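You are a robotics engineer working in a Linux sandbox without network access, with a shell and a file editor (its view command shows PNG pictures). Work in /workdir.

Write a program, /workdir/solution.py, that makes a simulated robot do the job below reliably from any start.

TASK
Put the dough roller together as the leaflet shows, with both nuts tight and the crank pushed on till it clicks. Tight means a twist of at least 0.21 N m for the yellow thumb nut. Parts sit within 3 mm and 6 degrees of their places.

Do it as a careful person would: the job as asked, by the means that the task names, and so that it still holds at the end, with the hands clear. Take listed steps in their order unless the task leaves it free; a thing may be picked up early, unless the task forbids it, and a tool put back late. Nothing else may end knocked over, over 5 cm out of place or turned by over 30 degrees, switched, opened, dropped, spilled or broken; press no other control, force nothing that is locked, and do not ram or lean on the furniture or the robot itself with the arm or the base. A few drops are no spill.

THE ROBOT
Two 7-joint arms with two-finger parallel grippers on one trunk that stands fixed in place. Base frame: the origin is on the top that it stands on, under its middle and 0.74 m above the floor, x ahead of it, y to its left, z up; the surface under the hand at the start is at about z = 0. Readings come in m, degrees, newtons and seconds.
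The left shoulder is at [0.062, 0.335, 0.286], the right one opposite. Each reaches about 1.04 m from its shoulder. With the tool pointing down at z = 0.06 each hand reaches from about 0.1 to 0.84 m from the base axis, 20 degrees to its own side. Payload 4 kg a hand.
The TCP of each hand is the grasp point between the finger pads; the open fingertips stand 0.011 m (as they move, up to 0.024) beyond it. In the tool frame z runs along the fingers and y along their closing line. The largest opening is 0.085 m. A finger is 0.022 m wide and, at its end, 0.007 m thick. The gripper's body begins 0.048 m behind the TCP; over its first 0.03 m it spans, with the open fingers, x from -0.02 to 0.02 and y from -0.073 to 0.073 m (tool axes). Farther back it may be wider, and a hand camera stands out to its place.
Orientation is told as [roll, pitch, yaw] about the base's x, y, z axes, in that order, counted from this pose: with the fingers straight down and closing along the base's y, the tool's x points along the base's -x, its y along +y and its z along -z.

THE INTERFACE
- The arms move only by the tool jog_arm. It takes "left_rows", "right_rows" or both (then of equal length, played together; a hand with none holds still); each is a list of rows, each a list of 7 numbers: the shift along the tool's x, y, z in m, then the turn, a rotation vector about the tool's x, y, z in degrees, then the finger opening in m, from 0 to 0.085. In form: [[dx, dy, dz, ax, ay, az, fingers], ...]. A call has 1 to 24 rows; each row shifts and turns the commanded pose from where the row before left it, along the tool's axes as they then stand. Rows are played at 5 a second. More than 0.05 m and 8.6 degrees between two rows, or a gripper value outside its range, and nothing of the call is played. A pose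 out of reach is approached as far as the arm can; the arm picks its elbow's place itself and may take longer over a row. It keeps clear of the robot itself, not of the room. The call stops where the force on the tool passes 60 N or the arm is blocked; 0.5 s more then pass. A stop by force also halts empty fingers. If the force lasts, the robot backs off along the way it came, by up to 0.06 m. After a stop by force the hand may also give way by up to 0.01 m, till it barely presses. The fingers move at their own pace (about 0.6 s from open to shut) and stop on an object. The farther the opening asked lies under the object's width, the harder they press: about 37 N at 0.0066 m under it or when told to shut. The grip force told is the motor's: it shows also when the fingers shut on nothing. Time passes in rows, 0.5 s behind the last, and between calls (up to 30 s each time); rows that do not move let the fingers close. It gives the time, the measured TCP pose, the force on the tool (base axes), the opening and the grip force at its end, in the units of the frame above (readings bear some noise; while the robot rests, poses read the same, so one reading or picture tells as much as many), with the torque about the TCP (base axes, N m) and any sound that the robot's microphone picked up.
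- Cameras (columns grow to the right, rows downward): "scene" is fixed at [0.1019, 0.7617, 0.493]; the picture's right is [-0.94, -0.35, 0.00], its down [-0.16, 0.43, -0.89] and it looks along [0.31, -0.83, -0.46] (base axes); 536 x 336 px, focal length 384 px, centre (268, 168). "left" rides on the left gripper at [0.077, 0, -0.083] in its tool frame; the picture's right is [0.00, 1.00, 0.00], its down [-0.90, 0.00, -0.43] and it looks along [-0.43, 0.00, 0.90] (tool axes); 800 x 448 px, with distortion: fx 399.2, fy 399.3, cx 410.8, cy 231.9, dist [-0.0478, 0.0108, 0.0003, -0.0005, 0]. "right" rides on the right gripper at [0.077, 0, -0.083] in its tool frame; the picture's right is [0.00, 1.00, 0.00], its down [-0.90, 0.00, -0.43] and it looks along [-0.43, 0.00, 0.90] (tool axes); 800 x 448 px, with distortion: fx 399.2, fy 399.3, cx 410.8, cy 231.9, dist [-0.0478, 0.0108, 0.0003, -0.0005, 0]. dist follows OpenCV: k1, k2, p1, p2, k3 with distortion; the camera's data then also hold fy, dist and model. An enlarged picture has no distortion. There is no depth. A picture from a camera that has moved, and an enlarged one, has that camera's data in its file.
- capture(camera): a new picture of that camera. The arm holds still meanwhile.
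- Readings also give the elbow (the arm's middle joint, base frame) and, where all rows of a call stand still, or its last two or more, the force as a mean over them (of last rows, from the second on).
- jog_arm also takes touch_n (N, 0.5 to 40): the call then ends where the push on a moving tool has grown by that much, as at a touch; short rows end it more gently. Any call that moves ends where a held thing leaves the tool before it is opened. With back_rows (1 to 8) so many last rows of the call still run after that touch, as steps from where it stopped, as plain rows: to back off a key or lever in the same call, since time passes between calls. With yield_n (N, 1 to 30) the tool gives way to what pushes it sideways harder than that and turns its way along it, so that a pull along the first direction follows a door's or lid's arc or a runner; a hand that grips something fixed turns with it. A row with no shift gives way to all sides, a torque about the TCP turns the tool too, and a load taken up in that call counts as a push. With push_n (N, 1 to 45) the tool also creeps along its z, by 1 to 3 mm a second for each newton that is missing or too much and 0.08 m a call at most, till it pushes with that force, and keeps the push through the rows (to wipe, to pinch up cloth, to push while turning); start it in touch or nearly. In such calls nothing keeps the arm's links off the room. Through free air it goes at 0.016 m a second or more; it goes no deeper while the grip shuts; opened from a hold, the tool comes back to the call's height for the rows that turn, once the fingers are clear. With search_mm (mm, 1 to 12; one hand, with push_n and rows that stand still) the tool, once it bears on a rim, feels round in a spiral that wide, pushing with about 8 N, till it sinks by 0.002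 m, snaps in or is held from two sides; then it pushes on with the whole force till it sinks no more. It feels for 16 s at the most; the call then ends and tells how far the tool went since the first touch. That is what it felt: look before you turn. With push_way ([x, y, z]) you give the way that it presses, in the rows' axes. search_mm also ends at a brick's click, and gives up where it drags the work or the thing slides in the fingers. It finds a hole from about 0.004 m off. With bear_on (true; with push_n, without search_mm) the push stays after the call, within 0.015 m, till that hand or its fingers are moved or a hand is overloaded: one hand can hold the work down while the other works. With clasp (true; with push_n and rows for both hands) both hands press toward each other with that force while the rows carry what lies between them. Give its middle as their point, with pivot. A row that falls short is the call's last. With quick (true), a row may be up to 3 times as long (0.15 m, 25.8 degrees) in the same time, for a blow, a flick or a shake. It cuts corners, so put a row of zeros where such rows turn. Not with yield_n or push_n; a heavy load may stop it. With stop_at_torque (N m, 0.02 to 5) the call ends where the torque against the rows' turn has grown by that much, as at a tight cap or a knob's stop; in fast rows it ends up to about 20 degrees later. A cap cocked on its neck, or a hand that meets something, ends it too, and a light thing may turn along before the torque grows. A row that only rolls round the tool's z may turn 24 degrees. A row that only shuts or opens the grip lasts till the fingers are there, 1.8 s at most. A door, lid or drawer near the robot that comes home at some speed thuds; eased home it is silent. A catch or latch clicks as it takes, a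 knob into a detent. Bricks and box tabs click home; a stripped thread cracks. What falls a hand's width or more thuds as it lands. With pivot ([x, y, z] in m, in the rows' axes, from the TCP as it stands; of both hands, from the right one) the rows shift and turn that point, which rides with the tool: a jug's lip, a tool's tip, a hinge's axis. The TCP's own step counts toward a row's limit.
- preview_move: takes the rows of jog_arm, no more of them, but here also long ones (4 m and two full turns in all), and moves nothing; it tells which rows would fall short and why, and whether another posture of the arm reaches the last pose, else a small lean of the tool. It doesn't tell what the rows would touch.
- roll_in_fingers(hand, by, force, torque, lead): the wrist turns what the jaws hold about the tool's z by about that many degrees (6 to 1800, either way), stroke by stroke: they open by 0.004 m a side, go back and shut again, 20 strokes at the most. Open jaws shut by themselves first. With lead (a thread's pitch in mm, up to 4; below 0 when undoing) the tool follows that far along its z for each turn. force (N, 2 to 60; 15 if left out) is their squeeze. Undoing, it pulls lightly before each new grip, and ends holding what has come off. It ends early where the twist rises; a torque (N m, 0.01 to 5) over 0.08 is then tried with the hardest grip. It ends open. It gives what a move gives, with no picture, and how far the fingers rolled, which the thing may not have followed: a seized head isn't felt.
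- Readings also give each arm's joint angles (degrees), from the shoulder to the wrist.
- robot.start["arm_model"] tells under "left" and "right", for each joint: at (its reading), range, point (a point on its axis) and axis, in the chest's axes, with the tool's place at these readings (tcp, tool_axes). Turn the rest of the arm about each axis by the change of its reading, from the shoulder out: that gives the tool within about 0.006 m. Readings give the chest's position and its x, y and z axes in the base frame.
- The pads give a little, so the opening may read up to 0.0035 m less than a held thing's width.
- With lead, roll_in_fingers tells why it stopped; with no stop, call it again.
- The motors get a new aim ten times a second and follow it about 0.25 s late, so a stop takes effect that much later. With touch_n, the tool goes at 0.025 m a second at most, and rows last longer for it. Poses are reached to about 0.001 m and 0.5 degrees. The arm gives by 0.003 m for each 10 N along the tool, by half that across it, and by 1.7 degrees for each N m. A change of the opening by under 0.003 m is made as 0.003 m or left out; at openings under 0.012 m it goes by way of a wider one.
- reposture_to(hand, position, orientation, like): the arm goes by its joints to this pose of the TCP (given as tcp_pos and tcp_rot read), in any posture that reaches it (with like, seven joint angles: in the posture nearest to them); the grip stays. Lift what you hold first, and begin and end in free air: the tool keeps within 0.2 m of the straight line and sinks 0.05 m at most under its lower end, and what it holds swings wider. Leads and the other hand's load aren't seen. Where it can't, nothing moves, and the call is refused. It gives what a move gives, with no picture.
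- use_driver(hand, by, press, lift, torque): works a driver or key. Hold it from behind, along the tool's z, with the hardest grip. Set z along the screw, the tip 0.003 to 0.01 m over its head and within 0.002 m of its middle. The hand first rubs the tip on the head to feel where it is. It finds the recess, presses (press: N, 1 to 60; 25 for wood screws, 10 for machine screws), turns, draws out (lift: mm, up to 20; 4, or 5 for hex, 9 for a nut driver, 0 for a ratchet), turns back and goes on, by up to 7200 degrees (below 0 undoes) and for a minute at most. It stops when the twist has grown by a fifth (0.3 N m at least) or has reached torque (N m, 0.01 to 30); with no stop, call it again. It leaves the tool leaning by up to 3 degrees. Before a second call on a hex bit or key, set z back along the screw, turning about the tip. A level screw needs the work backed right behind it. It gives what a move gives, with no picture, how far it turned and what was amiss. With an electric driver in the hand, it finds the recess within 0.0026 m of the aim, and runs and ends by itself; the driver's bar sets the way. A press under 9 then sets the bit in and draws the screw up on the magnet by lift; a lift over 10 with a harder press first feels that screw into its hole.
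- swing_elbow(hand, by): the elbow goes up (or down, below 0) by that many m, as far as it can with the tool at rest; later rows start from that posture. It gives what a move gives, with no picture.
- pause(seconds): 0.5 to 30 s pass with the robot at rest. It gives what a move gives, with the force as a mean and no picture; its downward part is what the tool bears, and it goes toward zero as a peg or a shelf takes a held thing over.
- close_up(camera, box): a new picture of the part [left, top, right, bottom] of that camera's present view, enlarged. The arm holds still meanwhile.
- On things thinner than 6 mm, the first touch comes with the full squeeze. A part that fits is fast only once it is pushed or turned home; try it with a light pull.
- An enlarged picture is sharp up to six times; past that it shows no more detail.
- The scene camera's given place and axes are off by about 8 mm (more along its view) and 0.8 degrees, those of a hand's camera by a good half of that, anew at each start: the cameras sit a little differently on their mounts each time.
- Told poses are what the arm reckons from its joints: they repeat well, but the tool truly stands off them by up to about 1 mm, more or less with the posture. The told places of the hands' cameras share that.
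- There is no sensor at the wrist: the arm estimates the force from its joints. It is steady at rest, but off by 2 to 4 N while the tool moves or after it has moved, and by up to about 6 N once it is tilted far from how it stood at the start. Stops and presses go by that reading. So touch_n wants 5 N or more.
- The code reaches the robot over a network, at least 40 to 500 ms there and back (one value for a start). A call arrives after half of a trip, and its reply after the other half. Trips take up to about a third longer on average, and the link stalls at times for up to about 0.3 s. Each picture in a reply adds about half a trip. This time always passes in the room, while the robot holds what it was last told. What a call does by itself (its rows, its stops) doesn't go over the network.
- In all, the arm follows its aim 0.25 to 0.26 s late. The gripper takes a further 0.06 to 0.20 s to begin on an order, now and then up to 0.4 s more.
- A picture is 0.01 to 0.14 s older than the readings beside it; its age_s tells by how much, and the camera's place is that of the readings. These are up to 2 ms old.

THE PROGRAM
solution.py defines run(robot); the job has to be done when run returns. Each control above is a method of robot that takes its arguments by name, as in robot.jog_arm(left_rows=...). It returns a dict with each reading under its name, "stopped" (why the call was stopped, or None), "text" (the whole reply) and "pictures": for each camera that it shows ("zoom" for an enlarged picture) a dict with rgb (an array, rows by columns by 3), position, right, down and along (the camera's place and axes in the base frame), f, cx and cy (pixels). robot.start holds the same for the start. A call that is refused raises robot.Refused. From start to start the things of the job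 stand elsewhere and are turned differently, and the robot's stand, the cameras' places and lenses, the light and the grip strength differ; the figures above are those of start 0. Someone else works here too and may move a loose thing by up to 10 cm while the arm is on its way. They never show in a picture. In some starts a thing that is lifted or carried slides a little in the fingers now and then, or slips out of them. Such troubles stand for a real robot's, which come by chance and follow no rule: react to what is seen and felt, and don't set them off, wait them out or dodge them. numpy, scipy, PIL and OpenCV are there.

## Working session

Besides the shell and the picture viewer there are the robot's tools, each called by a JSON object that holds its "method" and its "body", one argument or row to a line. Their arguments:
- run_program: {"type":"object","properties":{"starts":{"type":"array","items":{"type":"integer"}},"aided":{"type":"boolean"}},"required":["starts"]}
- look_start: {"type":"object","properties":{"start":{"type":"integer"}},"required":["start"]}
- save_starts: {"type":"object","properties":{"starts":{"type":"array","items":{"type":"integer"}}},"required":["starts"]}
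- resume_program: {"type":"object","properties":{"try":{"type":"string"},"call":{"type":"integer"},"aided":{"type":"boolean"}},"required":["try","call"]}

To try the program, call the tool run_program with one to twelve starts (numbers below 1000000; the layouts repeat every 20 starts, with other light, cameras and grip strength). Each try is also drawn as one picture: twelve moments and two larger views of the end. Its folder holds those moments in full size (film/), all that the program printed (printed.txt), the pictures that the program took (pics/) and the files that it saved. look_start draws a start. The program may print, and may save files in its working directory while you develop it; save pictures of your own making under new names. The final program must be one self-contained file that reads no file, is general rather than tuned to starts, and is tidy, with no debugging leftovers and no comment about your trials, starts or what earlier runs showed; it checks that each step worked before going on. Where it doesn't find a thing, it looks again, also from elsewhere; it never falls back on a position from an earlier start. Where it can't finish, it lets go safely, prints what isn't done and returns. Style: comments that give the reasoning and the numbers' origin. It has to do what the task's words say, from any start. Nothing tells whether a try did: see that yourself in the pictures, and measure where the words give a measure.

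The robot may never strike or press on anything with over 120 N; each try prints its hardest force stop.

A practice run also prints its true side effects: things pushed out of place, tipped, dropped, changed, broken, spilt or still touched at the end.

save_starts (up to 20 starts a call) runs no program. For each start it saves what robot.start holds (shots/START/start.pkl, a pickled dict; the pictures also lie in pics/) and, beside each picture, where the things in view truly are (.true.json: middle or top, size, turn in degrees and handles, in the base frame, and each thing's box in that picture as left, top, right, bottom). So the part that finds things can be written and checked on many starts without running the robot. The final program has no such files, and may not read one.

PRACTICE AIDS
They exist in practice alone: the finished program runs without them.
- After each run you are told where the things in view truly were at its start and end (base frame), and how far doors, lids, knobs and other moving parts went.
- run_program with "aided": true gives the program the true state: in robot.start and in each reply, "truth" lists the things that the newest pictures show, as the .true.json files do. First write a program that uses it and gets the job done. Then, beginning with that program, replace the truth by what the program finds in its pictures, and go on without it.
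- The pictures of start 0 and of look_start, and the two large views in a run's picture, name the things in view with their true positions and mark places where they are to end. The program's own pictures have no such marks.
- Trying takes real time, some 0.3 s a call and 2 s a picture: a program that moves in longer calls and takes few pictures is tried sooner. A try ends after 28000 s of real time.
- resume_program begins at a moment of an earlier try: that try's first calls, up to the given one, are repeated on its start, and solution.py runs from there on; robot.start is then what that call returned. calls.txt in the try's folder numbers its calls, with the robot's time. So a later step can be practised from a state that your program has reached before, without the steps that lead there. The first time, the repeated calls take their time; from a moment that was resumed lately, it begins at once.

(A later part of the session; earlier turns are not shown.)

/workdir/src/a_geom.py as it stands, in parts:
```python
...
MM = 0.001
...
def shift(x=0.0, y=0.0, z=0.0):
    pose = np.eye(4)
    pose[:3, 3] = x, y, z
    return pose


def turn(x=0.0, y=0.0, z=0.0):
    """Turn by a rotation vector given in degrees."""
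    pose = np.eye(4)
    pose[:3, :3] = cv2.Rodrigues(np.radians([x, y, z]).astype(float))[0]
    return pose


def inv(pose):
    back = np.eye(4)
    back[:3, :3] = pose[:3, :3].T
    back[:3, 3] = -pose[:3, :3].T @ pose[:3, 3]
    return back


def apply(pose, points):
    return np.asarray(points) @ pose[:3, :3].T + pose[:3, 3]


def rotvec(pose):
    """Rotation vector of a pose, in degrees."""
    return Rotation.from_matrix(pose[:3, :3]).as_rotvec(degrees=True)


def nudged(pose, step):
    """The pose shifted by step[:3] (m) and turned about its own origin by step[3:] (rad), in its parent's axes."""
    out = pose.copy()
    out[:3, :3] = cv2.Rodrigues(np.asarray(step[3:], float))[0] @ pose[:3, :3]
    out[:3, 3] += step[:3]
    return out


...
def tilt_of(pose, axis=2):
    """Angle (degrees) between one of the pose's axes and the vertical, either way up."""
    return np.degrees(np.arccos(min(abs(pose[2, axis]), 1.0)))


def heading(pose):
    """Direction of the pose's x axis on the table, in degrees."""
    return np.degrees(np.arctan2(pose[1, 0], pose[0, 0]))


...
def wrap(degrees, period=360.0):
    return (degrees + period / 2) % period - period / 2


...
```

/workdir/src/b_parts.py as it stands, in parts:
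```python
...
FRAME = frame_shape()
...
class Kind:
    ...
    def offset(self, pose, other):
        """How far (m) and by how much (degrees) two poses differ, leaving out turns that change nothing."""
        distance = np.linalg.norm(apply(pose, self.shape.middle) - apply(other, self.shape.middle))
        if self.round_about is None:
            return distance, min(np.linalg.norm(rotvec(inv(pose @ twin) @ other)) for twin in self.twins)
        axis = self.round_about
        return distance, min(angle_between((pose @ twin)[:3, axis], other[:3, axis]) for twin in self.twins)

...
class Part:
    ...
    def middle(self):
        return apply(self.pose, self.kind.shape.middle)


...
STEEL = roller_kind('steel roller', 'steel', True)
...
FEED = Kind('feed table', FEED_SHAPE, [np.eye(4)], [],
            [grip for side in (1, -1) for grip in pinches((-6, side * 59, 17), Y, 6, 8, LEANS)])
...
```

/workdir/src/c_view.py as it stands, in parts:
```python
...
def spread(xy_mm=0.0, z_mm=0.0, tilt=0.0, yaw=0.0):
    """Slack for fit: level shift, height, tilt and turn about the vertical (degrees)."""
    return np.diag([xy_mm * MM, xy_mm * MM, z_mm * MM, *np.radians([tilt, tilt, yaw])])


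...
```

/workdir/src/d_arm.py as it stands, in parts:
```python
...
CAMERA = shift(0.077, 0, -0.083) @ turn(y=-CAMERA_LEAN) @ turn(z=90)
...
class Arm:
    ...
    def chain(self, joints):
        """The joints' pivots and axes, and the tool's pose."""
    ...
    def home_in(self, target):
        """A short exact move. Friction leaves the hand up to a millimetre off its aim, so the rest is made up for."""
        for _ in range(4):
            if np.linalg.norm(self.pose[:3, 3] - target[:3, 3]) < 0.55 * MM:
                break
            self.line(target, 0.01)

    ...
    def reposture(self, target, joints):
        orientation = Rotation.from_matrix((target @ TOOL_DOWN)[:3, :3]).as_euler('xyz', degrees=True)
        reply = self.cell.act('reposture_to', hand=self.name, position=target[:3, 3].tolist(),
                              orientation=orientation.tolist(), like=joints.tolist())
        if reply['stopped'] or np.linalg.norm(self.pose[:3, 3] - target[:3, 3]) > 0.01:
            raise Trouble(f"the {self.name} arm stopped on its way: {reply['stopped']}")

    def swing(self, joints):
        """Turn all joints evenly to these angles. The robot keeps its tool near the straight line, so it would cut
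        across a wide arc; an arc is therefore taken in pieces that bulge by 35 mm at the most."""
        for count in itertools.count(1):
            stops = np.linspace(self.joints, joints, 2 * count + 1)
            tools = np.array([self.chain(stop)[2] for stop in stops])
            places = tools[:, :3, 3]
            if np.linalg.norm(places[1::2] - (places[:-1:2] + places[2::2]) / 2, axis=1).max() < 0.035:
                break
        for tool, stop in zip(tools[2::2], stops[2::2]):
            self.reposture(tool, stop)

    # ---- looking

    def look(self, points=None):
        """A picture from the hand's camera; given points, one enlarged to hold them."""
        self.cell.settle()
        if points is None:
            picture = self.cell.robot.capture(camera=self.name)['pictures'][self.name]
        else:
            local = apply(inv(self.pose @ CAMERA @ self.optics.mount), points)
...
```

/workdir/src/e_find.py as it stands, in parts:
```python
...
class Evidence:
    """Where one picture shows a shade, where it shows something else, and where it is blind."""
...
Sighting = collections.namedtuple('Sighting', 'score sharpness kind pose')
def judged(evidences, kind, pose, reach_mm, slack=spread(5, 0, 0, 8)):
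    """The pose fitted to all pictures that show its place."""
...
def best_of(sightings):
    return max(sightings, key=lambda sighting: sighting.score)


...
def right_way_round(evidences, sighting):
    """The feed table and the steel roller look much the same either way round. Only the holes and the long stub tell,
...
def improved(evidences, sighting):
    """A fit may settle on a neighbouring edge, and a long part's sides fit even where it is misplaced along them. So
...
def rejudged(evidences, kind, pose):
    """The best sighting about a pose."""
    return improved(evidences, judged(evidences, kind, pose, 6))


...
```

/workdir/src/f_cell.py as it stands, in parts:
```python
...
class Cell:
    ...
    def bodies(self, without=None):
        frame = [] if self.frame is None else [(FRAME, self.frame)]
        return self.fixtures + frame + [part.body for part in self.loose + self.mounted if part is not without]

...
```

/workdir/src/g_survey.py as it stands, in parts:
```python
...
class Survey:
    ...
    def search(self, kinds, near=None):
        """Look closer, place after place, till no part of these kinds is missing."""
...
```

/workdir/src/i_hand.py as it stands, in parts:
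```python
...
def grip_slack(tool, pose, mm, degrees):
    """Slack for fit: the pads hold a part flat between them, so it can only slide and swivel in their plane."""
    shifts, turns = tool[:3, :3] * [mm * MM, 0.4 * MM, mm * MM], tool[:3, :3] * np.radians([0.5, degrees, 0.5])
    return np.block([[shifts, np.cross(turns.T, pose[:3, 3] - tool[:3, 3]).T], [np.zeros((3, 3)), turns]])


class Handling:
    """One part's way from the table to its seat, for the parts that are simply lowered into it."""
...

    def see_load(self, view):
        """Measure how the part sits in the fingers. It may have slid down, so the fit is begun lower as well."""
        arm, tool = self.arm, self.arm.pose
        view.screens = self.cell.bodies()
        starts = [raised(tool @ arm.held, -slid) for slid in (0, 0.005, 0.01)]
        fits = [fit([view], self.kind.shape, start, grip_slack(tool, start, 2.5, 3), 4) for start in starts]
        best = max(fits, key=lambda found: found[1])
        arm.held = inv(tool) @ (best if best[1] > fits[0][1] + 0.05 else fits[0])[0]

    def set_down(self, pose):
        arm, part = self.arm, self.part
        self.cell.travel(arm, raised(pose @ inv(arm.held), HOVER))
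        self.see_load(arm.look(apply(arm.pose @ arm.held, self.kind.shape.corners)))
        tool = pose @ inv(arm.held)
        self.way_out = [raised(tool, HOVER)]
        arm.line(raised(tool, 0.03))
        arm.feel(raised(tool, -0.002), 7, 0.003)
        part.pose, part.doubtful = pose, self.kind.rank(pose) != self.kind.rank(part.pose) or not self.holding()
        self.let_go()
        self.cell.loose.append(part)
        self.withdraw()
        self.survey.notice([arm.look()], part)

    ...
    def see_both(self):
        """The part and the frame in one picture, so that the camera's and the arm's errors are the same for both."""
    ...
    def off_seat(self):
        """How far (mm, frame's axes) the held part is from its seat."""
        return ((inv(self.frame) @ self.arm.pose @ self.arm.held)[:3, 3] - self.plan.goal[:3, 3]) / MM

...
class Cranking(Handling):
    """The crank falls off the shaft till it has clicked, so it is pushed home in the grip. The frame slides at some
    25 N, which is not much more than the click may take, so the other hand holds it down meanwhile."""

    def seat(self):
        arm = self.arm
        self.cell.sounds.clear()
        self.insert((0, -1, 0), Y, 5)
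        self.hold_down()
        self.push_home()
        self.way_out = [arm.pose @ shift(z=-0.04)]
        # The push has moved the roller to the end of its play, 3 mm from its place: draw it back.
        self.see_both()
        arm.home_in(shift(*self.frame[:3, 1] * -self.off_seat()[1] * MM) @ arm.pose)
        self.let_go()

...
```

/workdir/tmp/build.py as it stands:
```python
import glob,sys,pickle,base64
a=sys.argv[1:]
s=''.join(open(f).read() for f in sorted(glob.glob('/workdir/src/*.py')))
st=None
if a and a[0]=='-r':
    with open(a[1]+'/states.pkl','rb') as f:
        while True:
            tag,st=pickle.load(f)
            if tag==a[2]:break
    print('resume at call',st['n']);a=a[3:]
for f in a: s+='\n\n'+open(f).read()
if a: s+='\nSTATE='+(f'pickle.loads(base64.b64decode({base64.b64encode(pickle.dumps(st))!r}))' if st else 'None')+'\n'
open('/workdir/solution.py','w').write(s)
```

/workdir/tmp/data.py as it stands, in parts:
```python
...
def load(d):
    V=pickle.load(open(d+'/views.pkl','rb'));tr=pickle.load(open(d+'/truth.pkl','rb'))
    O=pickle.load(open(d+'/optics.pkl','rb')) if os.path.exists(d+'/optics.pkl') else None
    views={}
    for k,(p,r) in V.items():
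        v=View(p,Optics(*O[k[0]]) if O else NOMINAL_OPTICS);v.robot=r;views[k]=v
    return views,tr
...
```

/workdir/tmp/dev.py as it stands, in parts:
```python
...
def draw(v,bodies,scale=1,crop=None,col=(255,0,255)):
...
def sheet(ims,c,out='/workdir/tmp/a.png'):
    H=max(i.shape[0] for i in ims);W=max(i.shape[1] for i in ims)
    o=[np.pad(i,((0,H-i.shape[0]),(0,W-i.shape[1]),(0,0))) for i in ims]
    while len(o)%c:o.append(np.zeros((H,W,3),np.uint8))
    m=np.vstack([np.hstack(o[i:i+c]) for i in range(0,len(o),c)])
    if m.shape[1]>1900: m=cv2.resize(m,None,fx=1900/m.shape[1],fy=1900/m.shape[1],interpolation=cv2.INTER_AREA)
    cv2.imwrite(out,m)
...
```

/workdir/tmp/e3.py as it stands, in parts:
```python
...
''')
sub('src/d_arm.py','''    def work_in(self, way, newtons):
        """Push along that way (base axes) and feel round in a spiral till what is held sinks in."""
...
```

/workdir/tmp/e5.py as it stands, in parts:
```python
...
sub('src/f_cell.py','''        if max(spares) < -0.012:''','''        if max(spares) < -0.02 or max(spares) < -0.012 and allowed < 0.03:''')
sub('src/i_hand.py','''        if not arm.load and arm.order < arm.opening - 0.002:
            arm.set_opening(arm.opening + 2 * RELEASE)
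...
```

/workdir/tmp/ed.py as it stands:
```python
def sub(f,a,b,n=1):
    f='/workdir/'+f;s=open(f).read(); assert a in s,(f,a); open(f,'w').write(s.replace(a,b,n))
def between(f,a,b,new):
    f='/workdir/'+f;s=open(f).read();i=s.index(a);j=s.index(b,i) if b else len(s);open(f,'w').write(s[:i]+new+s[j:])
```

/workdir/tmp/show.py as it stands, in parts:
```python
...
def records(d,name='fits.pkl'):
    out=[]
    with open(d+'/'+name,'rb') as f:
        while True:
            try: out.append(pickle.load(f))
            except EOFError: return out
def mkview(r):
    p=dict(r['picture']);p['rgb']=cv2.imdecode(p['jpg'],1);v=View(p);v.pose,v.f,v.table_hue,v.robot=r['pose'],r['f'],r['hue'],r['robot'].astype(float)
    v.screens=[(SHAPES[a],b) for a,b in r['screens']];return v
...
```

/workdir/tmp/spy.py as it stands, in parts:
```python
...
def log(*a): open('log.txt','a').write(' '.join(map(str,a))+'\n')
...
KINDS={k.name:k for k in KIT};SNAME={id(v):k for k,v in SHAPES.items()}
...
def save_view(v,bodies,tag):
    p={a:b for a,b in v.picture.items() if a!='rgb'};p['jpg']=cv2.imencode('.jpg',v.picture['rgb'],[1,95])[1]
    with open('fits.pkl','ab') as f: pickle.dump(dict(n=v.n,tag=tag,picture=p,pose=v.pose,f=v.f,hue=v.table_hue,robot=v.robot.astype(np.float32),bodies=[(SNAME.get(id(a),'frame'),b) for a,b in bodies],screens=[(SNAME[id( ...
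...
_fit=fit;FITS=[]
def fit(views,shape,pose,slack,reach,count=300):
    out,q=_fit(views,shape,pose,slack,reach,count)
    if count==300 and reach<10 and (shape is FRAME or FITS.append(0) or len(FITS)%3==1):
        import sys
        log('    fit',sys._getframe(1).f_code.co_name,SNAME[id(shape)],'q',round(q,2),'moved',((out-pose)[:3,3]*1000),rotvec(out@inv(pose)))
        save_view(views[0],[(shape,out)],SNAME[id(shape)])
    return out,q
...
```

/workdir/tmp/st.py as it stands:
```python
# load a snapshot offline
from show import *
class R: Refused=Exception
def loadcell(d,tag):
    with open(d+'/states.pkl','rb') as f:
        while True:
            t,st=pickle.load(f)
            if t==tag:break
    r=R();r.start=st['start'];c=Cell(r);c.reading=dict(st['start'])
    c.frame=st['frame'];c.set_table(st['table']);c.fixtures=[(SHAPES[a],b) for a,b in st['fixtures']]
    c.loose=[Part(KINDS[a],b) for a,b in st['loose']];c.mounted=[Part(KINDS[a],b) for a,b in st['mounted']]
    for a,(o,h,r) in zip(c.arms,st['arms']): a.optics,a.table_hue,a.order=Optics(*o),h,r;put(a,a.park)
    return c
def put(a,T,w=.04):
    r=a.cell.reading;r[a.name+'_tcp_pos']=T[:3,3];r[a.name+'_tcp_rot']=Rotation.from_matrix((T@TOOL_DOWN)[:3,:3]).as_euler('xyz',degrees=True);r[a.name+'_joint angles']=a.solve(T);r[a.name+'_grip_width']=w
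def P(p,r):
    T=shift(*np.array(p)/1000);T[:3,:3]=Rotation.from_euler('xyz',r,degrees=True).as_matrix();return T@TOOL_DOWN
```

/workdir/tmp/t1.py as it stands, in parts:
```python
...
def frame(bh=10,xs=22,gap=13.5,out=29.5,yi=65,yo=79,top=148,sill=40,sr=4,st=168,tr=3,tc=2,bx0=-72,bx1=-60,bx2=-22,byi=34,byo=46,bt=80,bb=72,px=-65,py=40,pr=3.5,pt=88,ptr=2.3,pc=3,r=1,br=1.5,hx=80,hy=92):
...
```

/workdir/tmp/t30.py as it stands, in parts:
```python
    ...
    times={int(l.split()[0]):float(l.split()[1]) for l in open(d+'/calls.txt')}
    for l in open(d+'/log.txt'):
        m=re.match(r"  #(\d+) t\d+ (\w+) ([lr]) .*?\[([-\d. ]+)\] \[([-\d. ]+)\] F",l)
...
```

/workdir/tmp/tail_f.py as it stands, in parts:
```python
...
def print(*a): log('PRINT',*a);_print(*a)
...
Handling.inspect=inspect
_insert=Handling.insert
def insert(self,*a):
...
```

View /workdir/tmp/a.png

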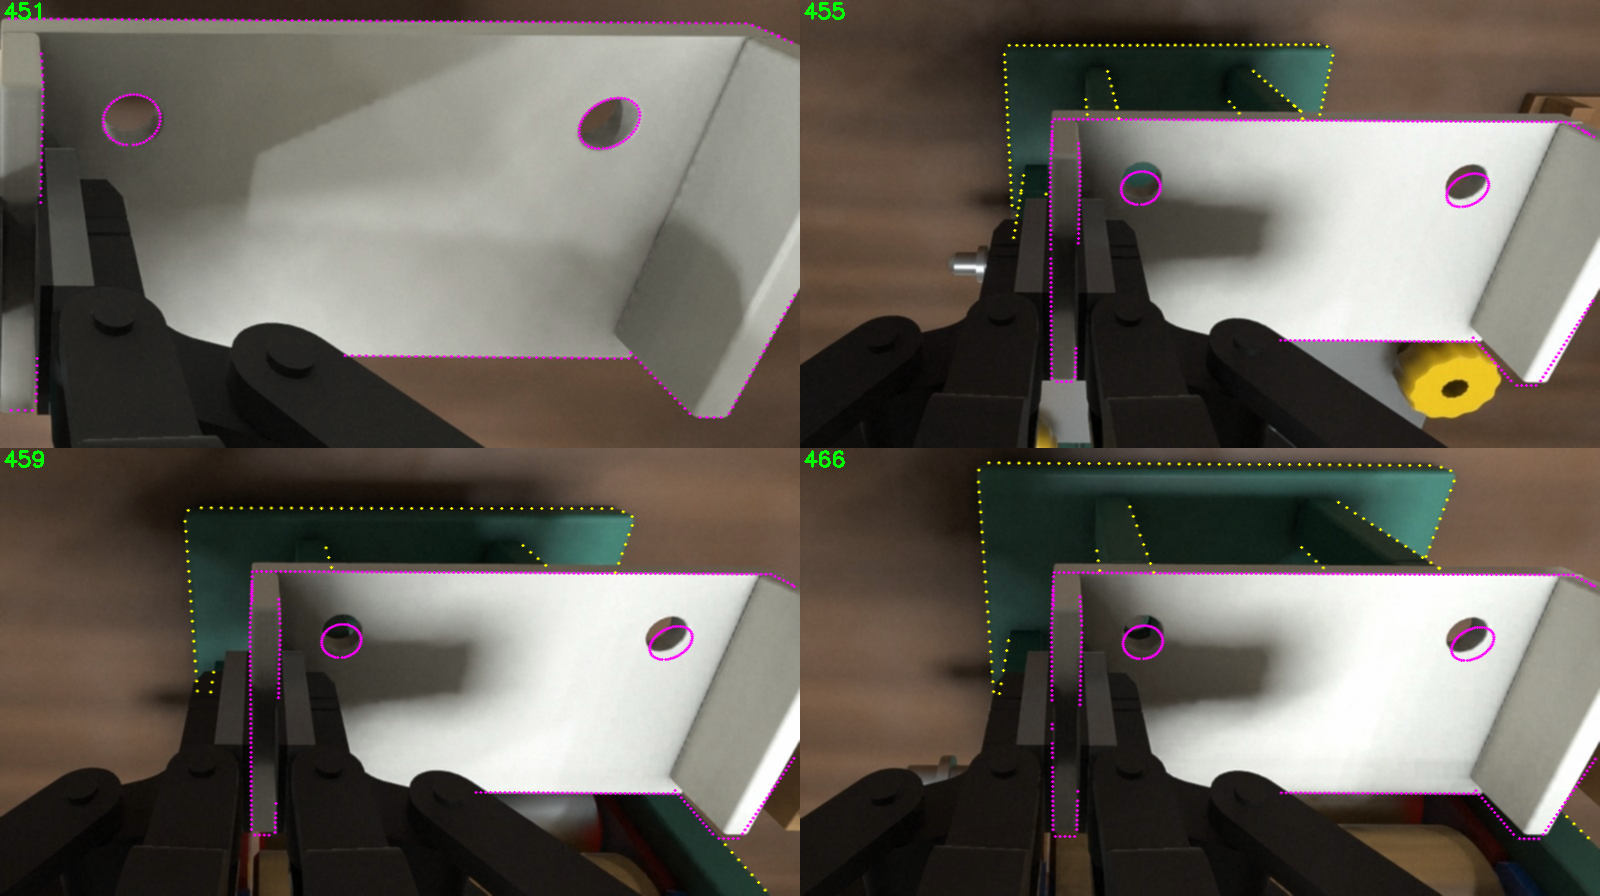

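```bash
cd /workdir && cat > tmp/t43.py <<'E'
from st import *
TR={110:(.404,.432,-7),112:(.379,.229,11),113:(.357,.355,-3),114:(.273,.223,23),115:(.338,.378,2),116:(.369,.375,-1),117:(.273,.35,-26),118:(.3,.32,11),119:(.377,.361,-22),120:(.403,.21,13),121:(.323,.127,6),122:(.389,.282,10),123:(.27,.396,-24),124:(.334,.36,8),125:(.342,.255,19),126:(.311,.406,12),127:(.257,.346,-21),128:(.313,.231,15),129:(.246,.447,-1)}
import re
ims=[]
for d in sorted(glob.glob('runs/02[56]_*')):
    s=int(d[-3:]);x,y,a=TR[s];T=shift(x,y,.0335)@turn(z=a)@shift(y=.0152);c=loadcell(d,'s2');R=records(d)
    L=open(d+'/log.txt').read();n=int(re.search(r'#(\d+) capture',L[L.index('PLAN steel'):]).group(1))
    r=[r for r in R if r['n']==n][-1];v=mkview(r)
    p=[p for p in c.loose if p.kind is STEEL][0];ev=Evidence(v,'steel',c.bodies(p))
    def e(s):
        m=apply(inv(T),apply(s.pose,STEEL.shape.middle))-STEEL.shape.middle;return f'{m[0]*1000:.1f},{m[1]*1000:.0f},{wrap(heading(s.pose)-a):.0f}°:{s.score:.2f}/{s.sharpness:.2f}'
    print(s,'prior',e(Sighting(0,0,STEEL,p.pose)),'| j',e(judged([ev],STEEL,p.pose,6)),'| rej',e(rejudged([ev],STEEL,p.pose)),'| true',e(judged([ev],STEEL,T,2)))
    if s in(116,123,127,117): ims.append(draw(v,[(STEEL.shape,rejudged([ev],STEEL,p.pose).pose)]))
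sheet(ims,2)
E
python3 tmp/t43.py
```

```text
112 prior 0.4,2,-0°:0.00/0.00 | j 0.6,0,-0°:0.48/0.61 | rej 0.6,0,-0°:0.48/0.61 | true 0.6,0,-0°:0.48/0.61
115 prior 3.9,1,-3°:0.00/0.00 | j 1.8,1,-2°:0.27/0.27 | rej 0.3,2,0°:0.38/0.48 | true 0.3,-1,0°:0.42/0.61
116 prior 4.5,-1,1°:0.00/0.00 | j 2.4,-1,3°:0.29/0.24 | rej -4.0,-1,2°:0.32/0.28 | true -1.0,-1,-0°:0.48/0.63
117 prior -1.5,2,3°:0.00/0.00 | j -0.7,-1,3°:0.33/0.26 | rej -0.7,-1,3°:0.33/0.26 | true 1.2,-1,-0°:0.46/0.51
118 prior -0.6,3,-1°:0.00/0.00 | j 0.0,1,-0°:0.52/0.61 | rej 0.0,1,-0°:0.52/0.61 | true 0.1,1,-0°:0.52/0.61
119 prior -2.6,4,-1°:0.00/0.00 | j -1.6,1,-0°:0.42/0.45 | rej -1.6,1,-0°:0.42/0.45 | true -1.6,-1,-0°:0.44/0.51
120 prior -0.0,1,2°:0.00/0.00 | j 0.3,-0,-0°:0.43/0.57 | rej 0.3,-0,-0°:0.43/0.57 | true 0.3,-0,-0°:0.43/0.57
121 prior 0.6,2,1°:0.00/0.00 | j 0.5,-0,0°:0.56/0.64 | rej 0.5,-0,0°:0.56/0.64 | true 0.5,-0,0°:0.56/0.64
122 prior 0.1,1,-1°:0.00/0.00 | j -0.5,-1,-0°:0.48/0.68 | rej -0.5,-1,-0°:0.48/0.68 | true -0.5,-1,-0°:0.48/0.68
123 prior 0.1,3,-0°:0.00/0.00 | j -1.5,3,-0°:0.38/0.42 | rej -1.5,-4,-0°:0.41/0.44 | true -1.5,-1,-0°:0.49/0.65
124 prior 0.4,32,179°:0.00/0.00 | j 0.8,30,179°:0.43/0.53 | rej 0.3,-1,-1°:0.49/0.53 | true 0.3,-1,-1°:0.49/0.53
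125 prior 0.9,1,-1°:0.00/0.00 | j 1.7,-1,-0°:0.52/0.55 | rej 1.7,-1,-0°:0.52/0.55 | true -0.2,-1,0°:0.39/0.30
126 prior 1.4,1,-2°:0.00/0.00 | j -0.5,-0,-0°:0.52/0.65 | rej -0.5,-0,-0°:0.52/0.65 | true -0.5,-0,-0°:0.52/0.65
127 prior 2.0,3,-4°:0.00/0.00 | j 2.3,1,-2°:0.34/0.29 | rej -3.2,0,-0°:0.37/0.31 | true 1.0,0,-0°:0.48/0.57
128 prior 1.5,1,-1°:0.00/0.00 | j 0.4,-0,-1°:0.51/0.57 | rej 0.4,-0,-1°:0.51/0.57 | true 0.4,-0,-1°:0.51/0.57
129 prior -1.8,1,0°:0.00/0.00 | j -0.7,-0,-0°:0.48/0.64 | rej -0.7,-0,-0°:0.48/0.64 | true -0.7,-0,-0°:0.48/0.64
```

View /workdir/tmp/a.png

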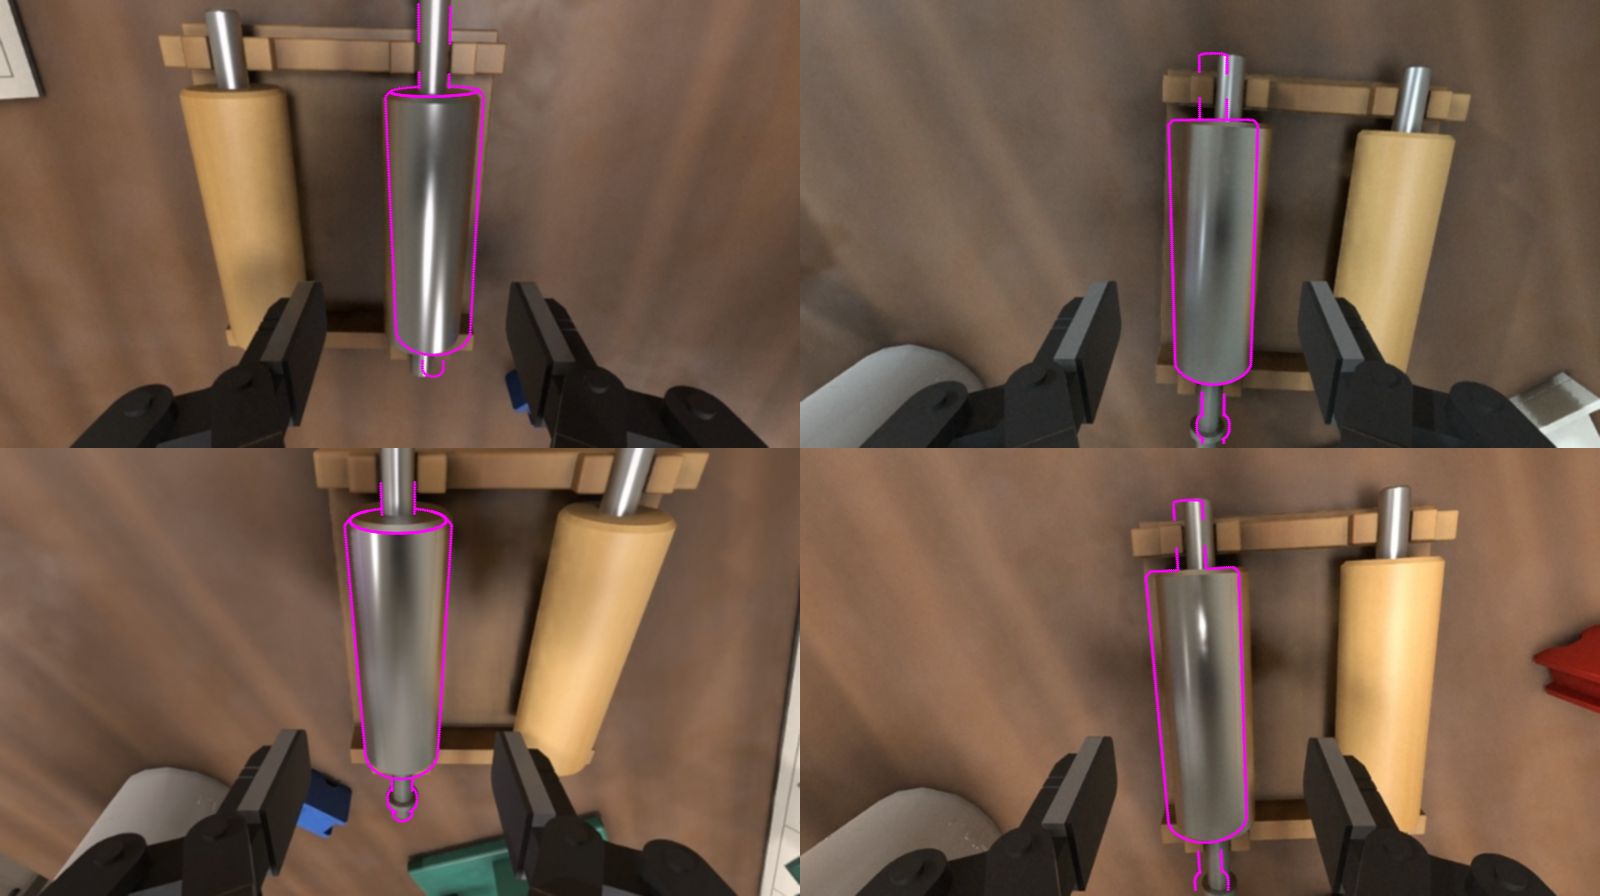

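```bash
cd /workdir && cat > tmp/e1.py <<'E'
from ed import *
between('src/e_find.py','def improved','def rejudged','''def improved(evidences, sighting):
    """A fit may settle on a neighbouring edge or a reflection, and a long part's sides fit even where it is misplaced
    along them. So the fit is begun again from all round, far and then near, for as long as that does better."""
    kind, radius = sighting.kind, sighting.kind.shape.radius
    for steps, yaws, reach in (((0.007, 0.017, 0.028), (0,), 5), ((0.003,), (0, 3, -3), 2)):
        for _ in range(5):
            if sighting.score > 0.68 and radius < 0.04 or sighting.sharpness > 0.6 and reach < 5:
                break
            pose = sighting.pose
            ways = [pose[:3, axis] * [side, side, 0] for axis in range(3) for side in (1, -1) if tilt_of(pose, axis) > 45]
            best = best_of(judged(evidences, kind, nudged(pose, [*way * step, 0, 0, np.radians(yaw)]), reach)
                           for way in ways for step in steps for yaw in yaws if step < 0.6 * radius)
            if best.score < sighting.score + 0.01:
                break
            sighting = best
    return right_way_round(evidences, sighting) if kind in (FEED, STEEL) else sighting


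''')
E
cd tmp && python3 e1.py && cd .. && python3 tmp/t43.py | sed -E 's/prior.*\| rej/rej/' && cat > tmp/t44.py <<'E'
from st import *
import re
for d in sorted(glob.glob('runs/02[456]_*')):
    R=records(d);rs=[r for r in R if r['tag']=='feed table']
    o=[]
    for r in rs:
        v=mkview(r);T=r['bodies'][0][1];tool=v.told@inv(CAMERA)
        c=[]
        for dx,a in itertools.product((0,.002,-.002),(0,3,-3)):
            S=tool@shift(dx)@turn(y=a)@inv(tool)@T
            P_,q=fit([v],FEED.shape,S,grip_slack(tool,S,2.5,3),1.5);c.append((q,P_))
        q,P_=max(c,key=lambda x:x[0])
        o.append(f"{r['n']}: {c[0][0]:.2f}->{q:.2f} {np.linalg.norm((P_-T)[:3,3])*1000:.1f}mm {np.linalg.norm(rotvec(inv(T)@P_)):.1f}°")
    print(d[-3:],' | '.join(o))
E
python3 tmp/t44.py
```

```text
112 rej 0.6,0,-0°:0.48/0.61 | true 0.6,0,-0°:0.48/0.61
115 rej 0.3,-1,0°:0.42/0.61 | true 0.3,-1,0°:0.42/0.61
116 rej -1.0,-1,-0°:0.48/0.63 | true -1.0,-1,-0°:0.48/0.63
117 rej 1.2,-1,-0°:0.46/0.51 | true 1.2,-1,-0°:0.46/0.51
118 rej 0.0,1,-0°:0.52/0.61 | true 0.1,1,-0°:0.52/0.61
119 rej -1.6,-1,-0°:0.44/0.51 | true -1.6,-1,-0°:0.44/0.51
120 rej 0.3,-0,-0°:0.43/0.57 | true 0.3,-0,-0°:0.43/0.57
121 rej 0.5,-0,0°:0.56/0.64 | true 0.5,-0,0°:0.56/0.64
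122 rej -0.5,-1,-0°:0.48/0.68 | true -0.5,-1,-0°:0.48/0.68
123 rej -1.5,-1,-0°:0.49/0.65 | true -1.5,-1,-0°:0.49/0.65
124 rej 0.3,-1,-1°:0.49/0.53 | true 0.3,-1,-1°:0.49/0.53
125 rej 1.7,-1,-0°:0.52/0.55 | true -0.2,-1,0°:0.39/0.30
126 rej -0.5,-0,-0°:0.52/0.65 | true -0.5,-0,-0°:0.52/0.65
127 rej 1.0,0,-0°:0.48/0.57 | true 1.0,0,-0°:0.48/0.57
128 rej 0.4,-0,-1°:0.51/0.57 | true 0.4,-0,-1°:0.51/0.57
129 rej -0.7,-0,-0°:0.48/0.64 | true -0.7,-0,-0°:0.48/0.64
110 453: 0.63->0.81 1.2mm 3.4° | 458: 0.60->0.72 1.2mm 3.3° | 462: 0.72->0.72 0.2mm 0.5° | 470: 0.73->0.73 0.1mm 0.0°
112 481: 0.72->0.74 0.2mm 0.2° | 486: 0.75->0.75 0.1mm 0.1° | 490: 0.70->0.71 0.0mm 0.0° | 498: 0.80->0.80 0.1mm 0.1°
113 433: 0.77->0.77 0.1mm 0.1° | 438: 0.75->0.75 0.0mm 0.0° | 442: 0.77->0.78 0.0mm 0.0° | 446: 0.81->0.81 0.2mm 0.1°
114 466: 0.82->0.83 0.1mm 0.0° | 470: 0.65->0.66 0.1mm 0.1° | 474: 0.71->0.71 0.1mm 0.1° | 482: 0.78->0.78 0.1mm 0.1°
112 456: 0.84->0.84 0.0mm 0.0° | 461: 0.76->0.76 0.0mm 0.0° | 465: 0.72->0.72 0.0mm 0.0° | 471: 0.78->0.78 0.1mm 0.1°
115 637: 0.85->0.85 0.0mm 0.0° | 641: 0.69->0.70 0.1mm 0.2° | 645: 0.74->0.74 0.0mm 0.1° | 650: 0.79->0.79 0.3mm 0.1°
116 433: 0.74->0.74 0.1mm 0.1° | 438: 0.80->0.80 0.1mm 0.0° | 442: 0.78->0.78 0.1mm 0.1° | 446: 0.80->0.80 0.0mm 0.0°
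117 453: 0.81->0.81 0.1mm 0.1° | 457: 0.79->0.79 0.1mm 0.1° | 461: 0.81->0.82 0.1mm 0.1° | 468: 0.79->0.79 0.0mm 0.0°
118 464: 0.84->0.85 0.1mm 0.0° | 468: 0.72->0.72 0.0mm 0.0° | 472: 0.79->0.79 0.0mm 0.0° | 479: 0.82->0.82 0.1mm 0.1°
119 442: 0.62->0.84 1.2mm 2.9° | 446: 0.63->0.76 1.2mm 3.0° | 450: 0.79->0.79 0.2mm 0.1° | 455: 0.81->0.81 0.1mm 0.1°
120 413: 0.79->0.80 0.3mm 0.2° | 418: 0.76->0.76 0.1mm 0.1° | 422: 0.71->0.71 0.1mm 0.0° | 430: 0.80->0.81 0.1mm 0.1°
121 456: 0.80->0.80 0.1mm 0.0° | 493: 0.01->0.03 3.9mm 2.7° | 528: 0.82->0.82 0.1mm 0.1° | 532: 0.85->0.85 0.0mm 0.0° | 536: 0.70->0.72 1.2mm 1.0° | 540: 0.84->0.85 0.0mm 0.1°
122 520: 0.78->0.78 0.0mm 0.0° | 525: 0.67->0.67 0.1mm 0.1° | 529: 0.69->0.69 0.0mm 0.0° | 533: 0.67->0.67 0.0mm 0.0°
123 524: 0.83->0.83 0.2mm 0.1° | 528: 0.74->0.74 0.0mm 0.1° | 532: 0.77->0.77 0.1mm 0.1° | 536: 0.78->0.79 0.3mm 0.3°
124 486: 0.84->0.84 0.0mm 0.0° | 490: 0.79->0.79 0.1mm 0.0° | 494: 0.78->0.78 0.0mm 0.0° | 501: 0.79->0.80 0.3mm 0.2°
125 488: 0.79->0.79 0.2mm 0.1° | 492: 0.68->0.68 0.1mm 0.2° | 496: 0.77->0.77 0.0mm 0.0° | 502: 0.82->0.83 0.1mm 0.2°
126 456: 0.74->0.74 0.3mm 0.2° | 461: 0.70->0.70 0.0mm 0.1° | 465: 0.76->0.76 0.1mm 0.3° | 472: 0.73->0.73 0.1mm 0.1°
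127 512: 0.80->0.80 0.3mm 0.1° | 516: 0.72->0.73 0.1mm 0.0° | 520: 0.75->0.75 0.0mm 0.0° | 525: 0.77->0.78 0.3mm 0.2°
128 416: 0.77->0.77 0.1mm 0.1° | 420: 0.77->0.77 0.1mm 0.1° | 424: 0.77->0.77 0.1mm 0.1° | 428: 0.75->0.75 0.0mm 0.0°
129 451: 0.81->0.81 0.1mm 0.1° | 455: 0.57->0.77 1.4mm 3.3° | 459: 0.58->0.76 1.3mm 3.9° | 466: 0.58->0.77 1.5mm 4.2° | 502: 0.80->0.80 0.1mm 0.1° | 522: 0.81->0.81 0.1mm 0.0° | 527: 0.70->0.70 0.1mm 0.0° | 531: 0.74->0.74 0.0mm 0.0° | 536: 0.71->0.71 0.0mm 0.1°
```

```bash
cd /workdir && cat > tmp/e1.py <<'E'
from ed import *
between('src/i_hand.py','    def see_load','    def set_down','''    def see_load(self, view):
        """Measure how the part sits in the fingers. It may have slid down, so the fit is begun lower as well; then
        from all round, in case it has settled on a neighbouring edge."""
        arm, tool = self.arm, self.arm.pose
        view.screens = self.cell.bodies()

        def fitted(start, reach_mm):
            return fit([view], self.kind.shape, start, grip_slack(tool, start, 2.5, 3), reach_mm)

        pose, quality = fitted(tool @ arm.held, 4)
        slides = [shift(z=-slid) for slid in (0.005, 0.01)]
        swivels = [tool @ shift(x) @ turn(y=angle) @ inv(tool) for x in (0, 0.002, -0.002) for angle in (0, 3, -3)]
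        for moves, reach_mm in ((slides, 4), (swivels, 1.5)):
            best = max((fitted(move @ pose, reach_mm) for move in moves), key=lambda found: found[1])
            if best[1] > quality + 0.05:
                pose, quality = best
        arm.held = inv(tool) @ pose

''')
sub('src/i_hand.py','''        # The push has moved the roller to the end of its play, 3 mm from its place: draw it back.
        self.see_both()
        arm.home_in(shift(*self.frame[:3, 1] * -self.off_seat()[1] * MM) @ arm.pose)
''','''        # The push has moved the roller to the end of its play between the blocks: draw it back to the middle.
        arm.home_in(shift(*self.frame[:3, 1] * -self.PLAY) @ arm.pose)
''')
sub('src/i_hand.py','''holds it down meanwhile."""

''','''holds it down meanwhile."""

    PLAY = 2.5 * MM

''')
between('src/d_arm.py','    def swing','    # ---- looking','''    def swing(self, joints):
        """Turn all joints evenly to these angles. The robot keeps its tool near the straight line, so it would cut
        across a wide arc; an arc is therefore taken in pieces that bulge by 35 mm at the most. It may refuse to turn
        the wrist by half a turn at once, so that is done in pieces too."""
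        for count in itertools.count(int(np.abs(joints - self.joints).max() / 150) + 1):
            stops = np.linspace(self.joints, joints, 2 * count + 1)
            tools = np.array([self.chain(stop)[2] for stop in stops])
            places = tools[:, :3, 3]
            if np.linalg.norm(places[1::2] - (places[:-1:2] + places[2::2]) / 2, axis=1).max() < 0.035:
                break
        for tool, stop in zip(tools[2::2], stops[2::2]):
            self.reposture(tool, stop)

''')
E
cd tmp && python3 e1.py && cd .. && cat > tmp/t44.py <<'E'
from st import *
import multiprocessing as mp
def work(d):
    R=records(d);o=[];n=0
    for r in R:
        if r['tag'] not in KINDS or r['tag']=='feed table': continue
        k=KINDS[r['tag']];v=mkview(r);T=r['bodies'][0][1];tool=v.told@inv(CAMERA)
        if np.linalg.norm(apply(T,k.shape.middle)-tool[:3,3])>.04: continue
        c=[];n+=1
        for dx,a in itertools.product((0,.002,-.002),(0,3,-3)):
            S=tool@shift(dx)@turn(y=a)@inv(tool)@T
            P_,q=fit([v],k.shape,S,grip_slack(tool,S,2.5,3),1.5);c.append((q,P_))
        q,P_=max(c,key=lambda x:x[0])
        if q>c[0][0]+.05:o.append(f"{r['n']} {r['tag']}: {c[0][0]:.2f}->{q:.2f} {np.linalg.norm((P_-T)[:3,3])*1000:.1f}mm {k.offset(T,P_)[1]:.1f}°")
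    return d[-3:],n,' | '.join(o)
if __name__=='__main__':
    for r in mp.Pool(2).map(work,sorted(glob.glob('runs/02[56]_*')),1):print(*r)
E
OMP_NUM_THREADS=1 python3 tmp/t44.py; grep -h '^OFF' runs/02[56]_*/log.txt | wc -l; grep -c search_mm runs/02[56]_*/log.txt | sed 's/.*start//; s/.log.txt//' | tr '\n' ' '
```

```text
112 40 
115 47 98 white block: 0.66->0.79 1.2mm 3.3° | 139 white block: 0.53->0.67 2.1mm 4.8°
116 38 
117 38 
118 40 100 white block: 0.45->0.75 2.4mm 0.3° | 200 red block: 0.84->0.89 0.3mm 0.8° | 234 wooden roller: 0.38->0.49 2.5mm 0.0° | 297 blue block: 0.51->0.65 1.6mm 4.1° | 302 blue block: 0.57->0.79 2.0mm 5.0°
119 38 132 steel roller: 0.52->0.58 2.5mm 0.2° | 136 steel roller: 0.63->0.71 2.6mm 0.0° | 140 steel roller: 0.67->0.75 2.6mm 0.2°
120 38 287 blue block: 0.73->0.79 0.8mm 2.2°
121 40 110 white block: 0.71->0.78 1.2mm 4.8° | 114 white block: 0.72->0.81 1.0mm 5.4°
122 41 99 white block: 0.48->0.58 1.6mm 3.9° | 103 white block: 0.51->0.58 1.4mm 3.6° | 107 white block: 0.51->0.63 1.4mm 3.7° | 227 wooden roller: 0.38->0.59 1.4mm 2.6°
123 44 69 white block: 0.50->0.75 2.4mm 3.3° | 73 white block: 0.54->0.69 2.7mm 4.5° | 239 red block: 0.65->0.86 3.0mm 3.4° | 243 red block: 0.65->0.81 2.4mm 3.7° | 247 red block: 0.64->0.80 2.9mm 3.4°
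124 42 261 wooden roller: 0.39->0.64 0.6mm 3.5°
125 42 
126 40 
127 44 212 red block: 0.78->0.85 0.3mm 1.1° | 216 red block: 0.78->0.83 0.4mm 1.5°
128 38 
129 38 
209
112:3 115:2 116:4 117:2 118:2 119:2 120:3 121:3 122:3 123:3 124:2 125:2 126:2 127:2 128:2 129:6 
```

```bash
cd /workdir && cat > tmp/t45.py <<'E'
from st import *
ims=[]
for d,n in(('026_start123',239),('026_start121',110),('026_start122',103),('025_start119',136)):
    r=[r for r in records('runs/'+d) if r['n']==n and r['tag'] in KINDS][-1]
    k=KINDS[r['tag']];v=mkview(r);T=r['bodies'][0][1];tool=v.told@inv(CAMERA);c=[]
    for dx,a in itertools.product((0,.002,-.002),(0,3,-3)):
        S=tool@shift(dx)@turn(y=a)@inv(tool)@T
        P_,q=fit([v],k.shape,S,grip_slack(tool,S,2.5,3),1.5);c.append((q,P_))
    q,P_=max(c,key=lambda x:x[0])
    ims+=[draw(v,[(k.shape,X)],crop=400) for X in(T,P_)]
    print(d,n,'tilts',round(tilt_of(T),1),round(tilt_of(P_),1))
sheet(ims,4)
E
python3 tmp/t45.py
```

```text
026_start123 239 tilts 3.8 0.4
026_start121 110 tilts 5.3 0.5
026_start122 103 tilts 0.2 3.8
025_start119 136 tilts 0.3 0.4
```

View /workdir/tmp/a.png

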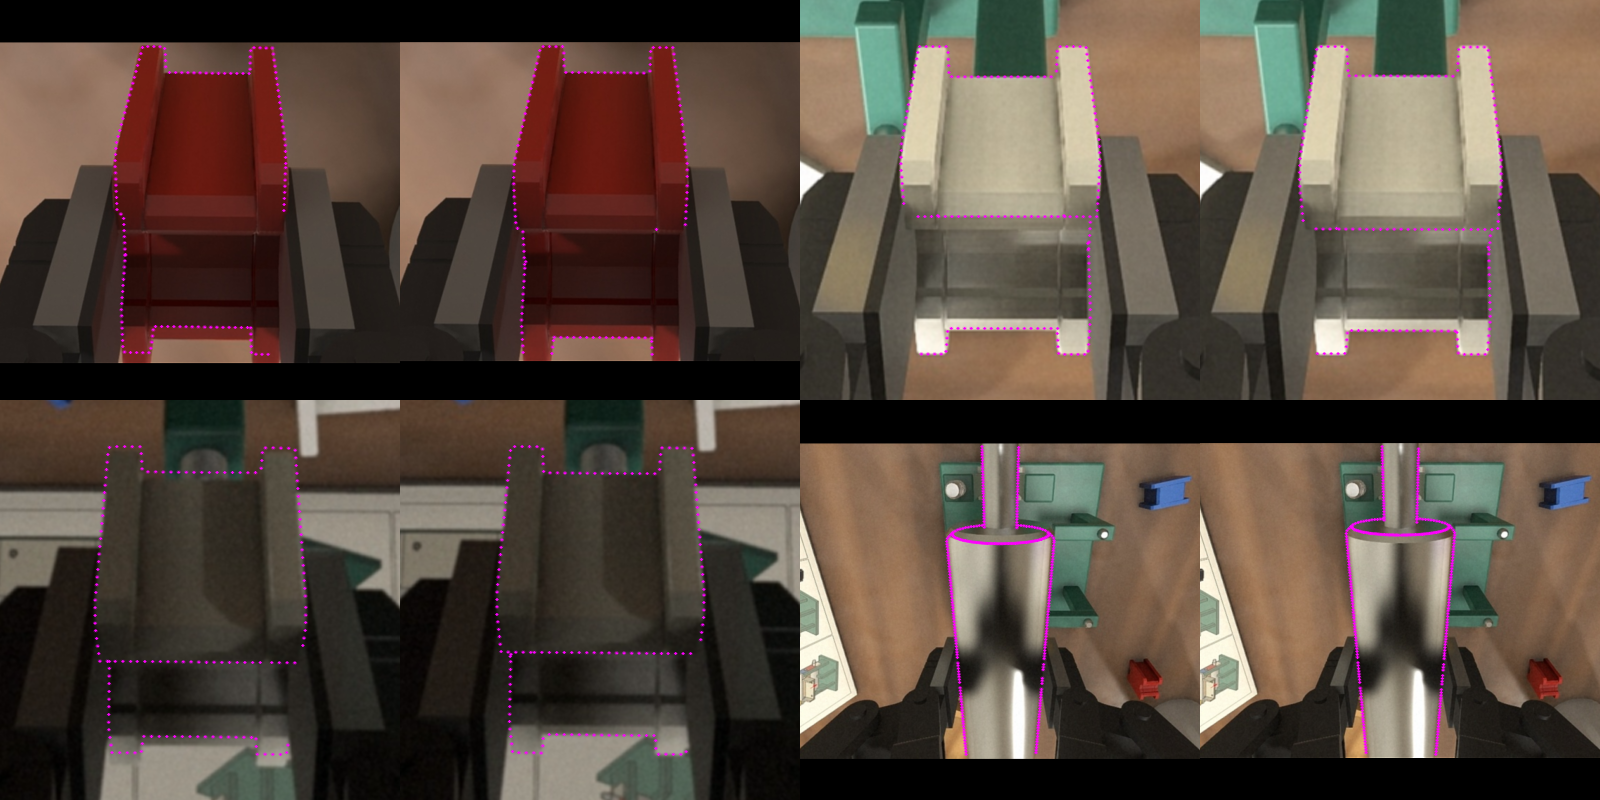

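```bash
cd /workdir && grep -h -A1 'INSPECT wooden' runs/026_start12[0-5]/log.txt | sed -E 's/array//g; s/ +/ /g' | grep -v '^--' | cut -c1-130; python3 - <<'E'
import json,glob
f=sorted(glob.glob('shots/*/pics/*left.true.json')+glob.glob('shots/*/*left.true.json'))[0]
for t in json.load(open(f)) if isinstance(json.load(open(f)),list) else json.load(open(f))['things']:
    if 'roller' in t['name']: print(t)
E
python3 - <<'E'
import re
s=open('/workdir/tmp/spy.py').read()
s=s.replace("if count==300 and reach<10 and (shape is FRAME or FITS.append(0) or len(FITS)%3==1):","if count==300 and reach<10 and shape is FRAME:")
open('/workdir/tmp/spy.py','w').write(s)
s=open('/workdir/tmp/tail_f.py').read()
s=s.replace("_insert=Handling.insert","""_see_load=Handling.see_load
def see_load(self,view):
    a=self.arm;before=a.pose@a.held;_see_load(self,view);T=a.pose@a.held
    log('    fit see_load',self.kind.name,'q',round(_fit([view],self.kind.shape,T,spread(),1)[1],2),'moved',(T-before)[:3,3]*1000,rotvec(T@inv(before)));save_view(view,[(self.kind.shape,T)],self.kind.name)
Handling.see_load=see_load
_insert=Handling.insert""")
open('/workdir/tmp/tail_f.py','w').write(s)
E
python3 tmp/build.py tmp/spy.py tmp/tail_f.py
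```

```text
INSPECT wooden roller (([ 0.47, -0.09, 0.69]), ([ 0.22, 0.17, -0.15])) frame [314.34 -39.99] 0.0
 TRUTH wooden roller [0.335, -0.041, 0.119] 180.0 90
INSPECT wooden roller (([0.83, 0.06, 0.4 ]), ([-0.14, 0.11, 0.08])) frame [ 314.33 -138.53] -0.0
 TRUTH wooden roller [0.336, -0.139, 0.119] 0.0 90
INSPECT wooden roller (([ 0.33, -0.39, 0.57]), ([ 0.19, -0.13, -0.22])) frame [315.07 59.25] -0.1
 TRUTH wooden roller [0.336, 0.059, 0.119] 179.0 90
INSPECT wooden roller (([0.44, 0.32, 0.11]), ([0.18, 0.26, 0.12])) frame [264.26 111.25] -0.1
 TRUTH wooden roller [0.285, 0.11, 0.119] 180.0 90
INSPECT wooden roller (([ 0.37, -0.21, 0.18]), ([ 0.04, -0.12, -0.13])) frame [315.19 108.72] -0.1
 TRUTH wooden roller [0.335, 0.11, 0.119] 179.0 90
INSPECT wooden roller (([ 0.85, -0.42, 0.33]), ([-0.15, 0.17, 0.52])) frame [315.3 8.84] 0.1
 TRUTH wooden roller [0.336, 0.009, 0.119] -180.0 90
{'name': 'steel roller', 'centre': [0.403, 0.21, 0.034], 'size': [0.039, 0.039, 0.208], 'yaw': 13.0, 'tilt': 90, 'foot_top_z': [0.014, 0.054], 'box': [447, 129, 659, 195]}
{'name': 'wooden roller', 'centre': [0.478, 0.242, 0.034], 'size': [0.039, 0.039, 0.178], 'yaw': 13.0, 'tilt': 90, 'foot_top_z': [0.014, 0.054], 'box': [487, 204, 655, 263]}
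{'name': 'dough roller frame', 'centre': [0.315, -0.04, 0.084], 'size': [0.184, 0.16, 0.168], 'yaw': -90.0, 'tilt': 0, 'foot_top_z': [0.0, 0.168], 'box': [109, -9, 393, 159]}
{'name': 'roller rest', 'centre': [0.439, 0.233, 0.018], 'size': [0.17, 0.14, 0.036], 'yaw': -77.0, 'tilt': 0, 'foot_top_z': [0.0, 0.036], 'box': [472, 107, 648, 268]}
```

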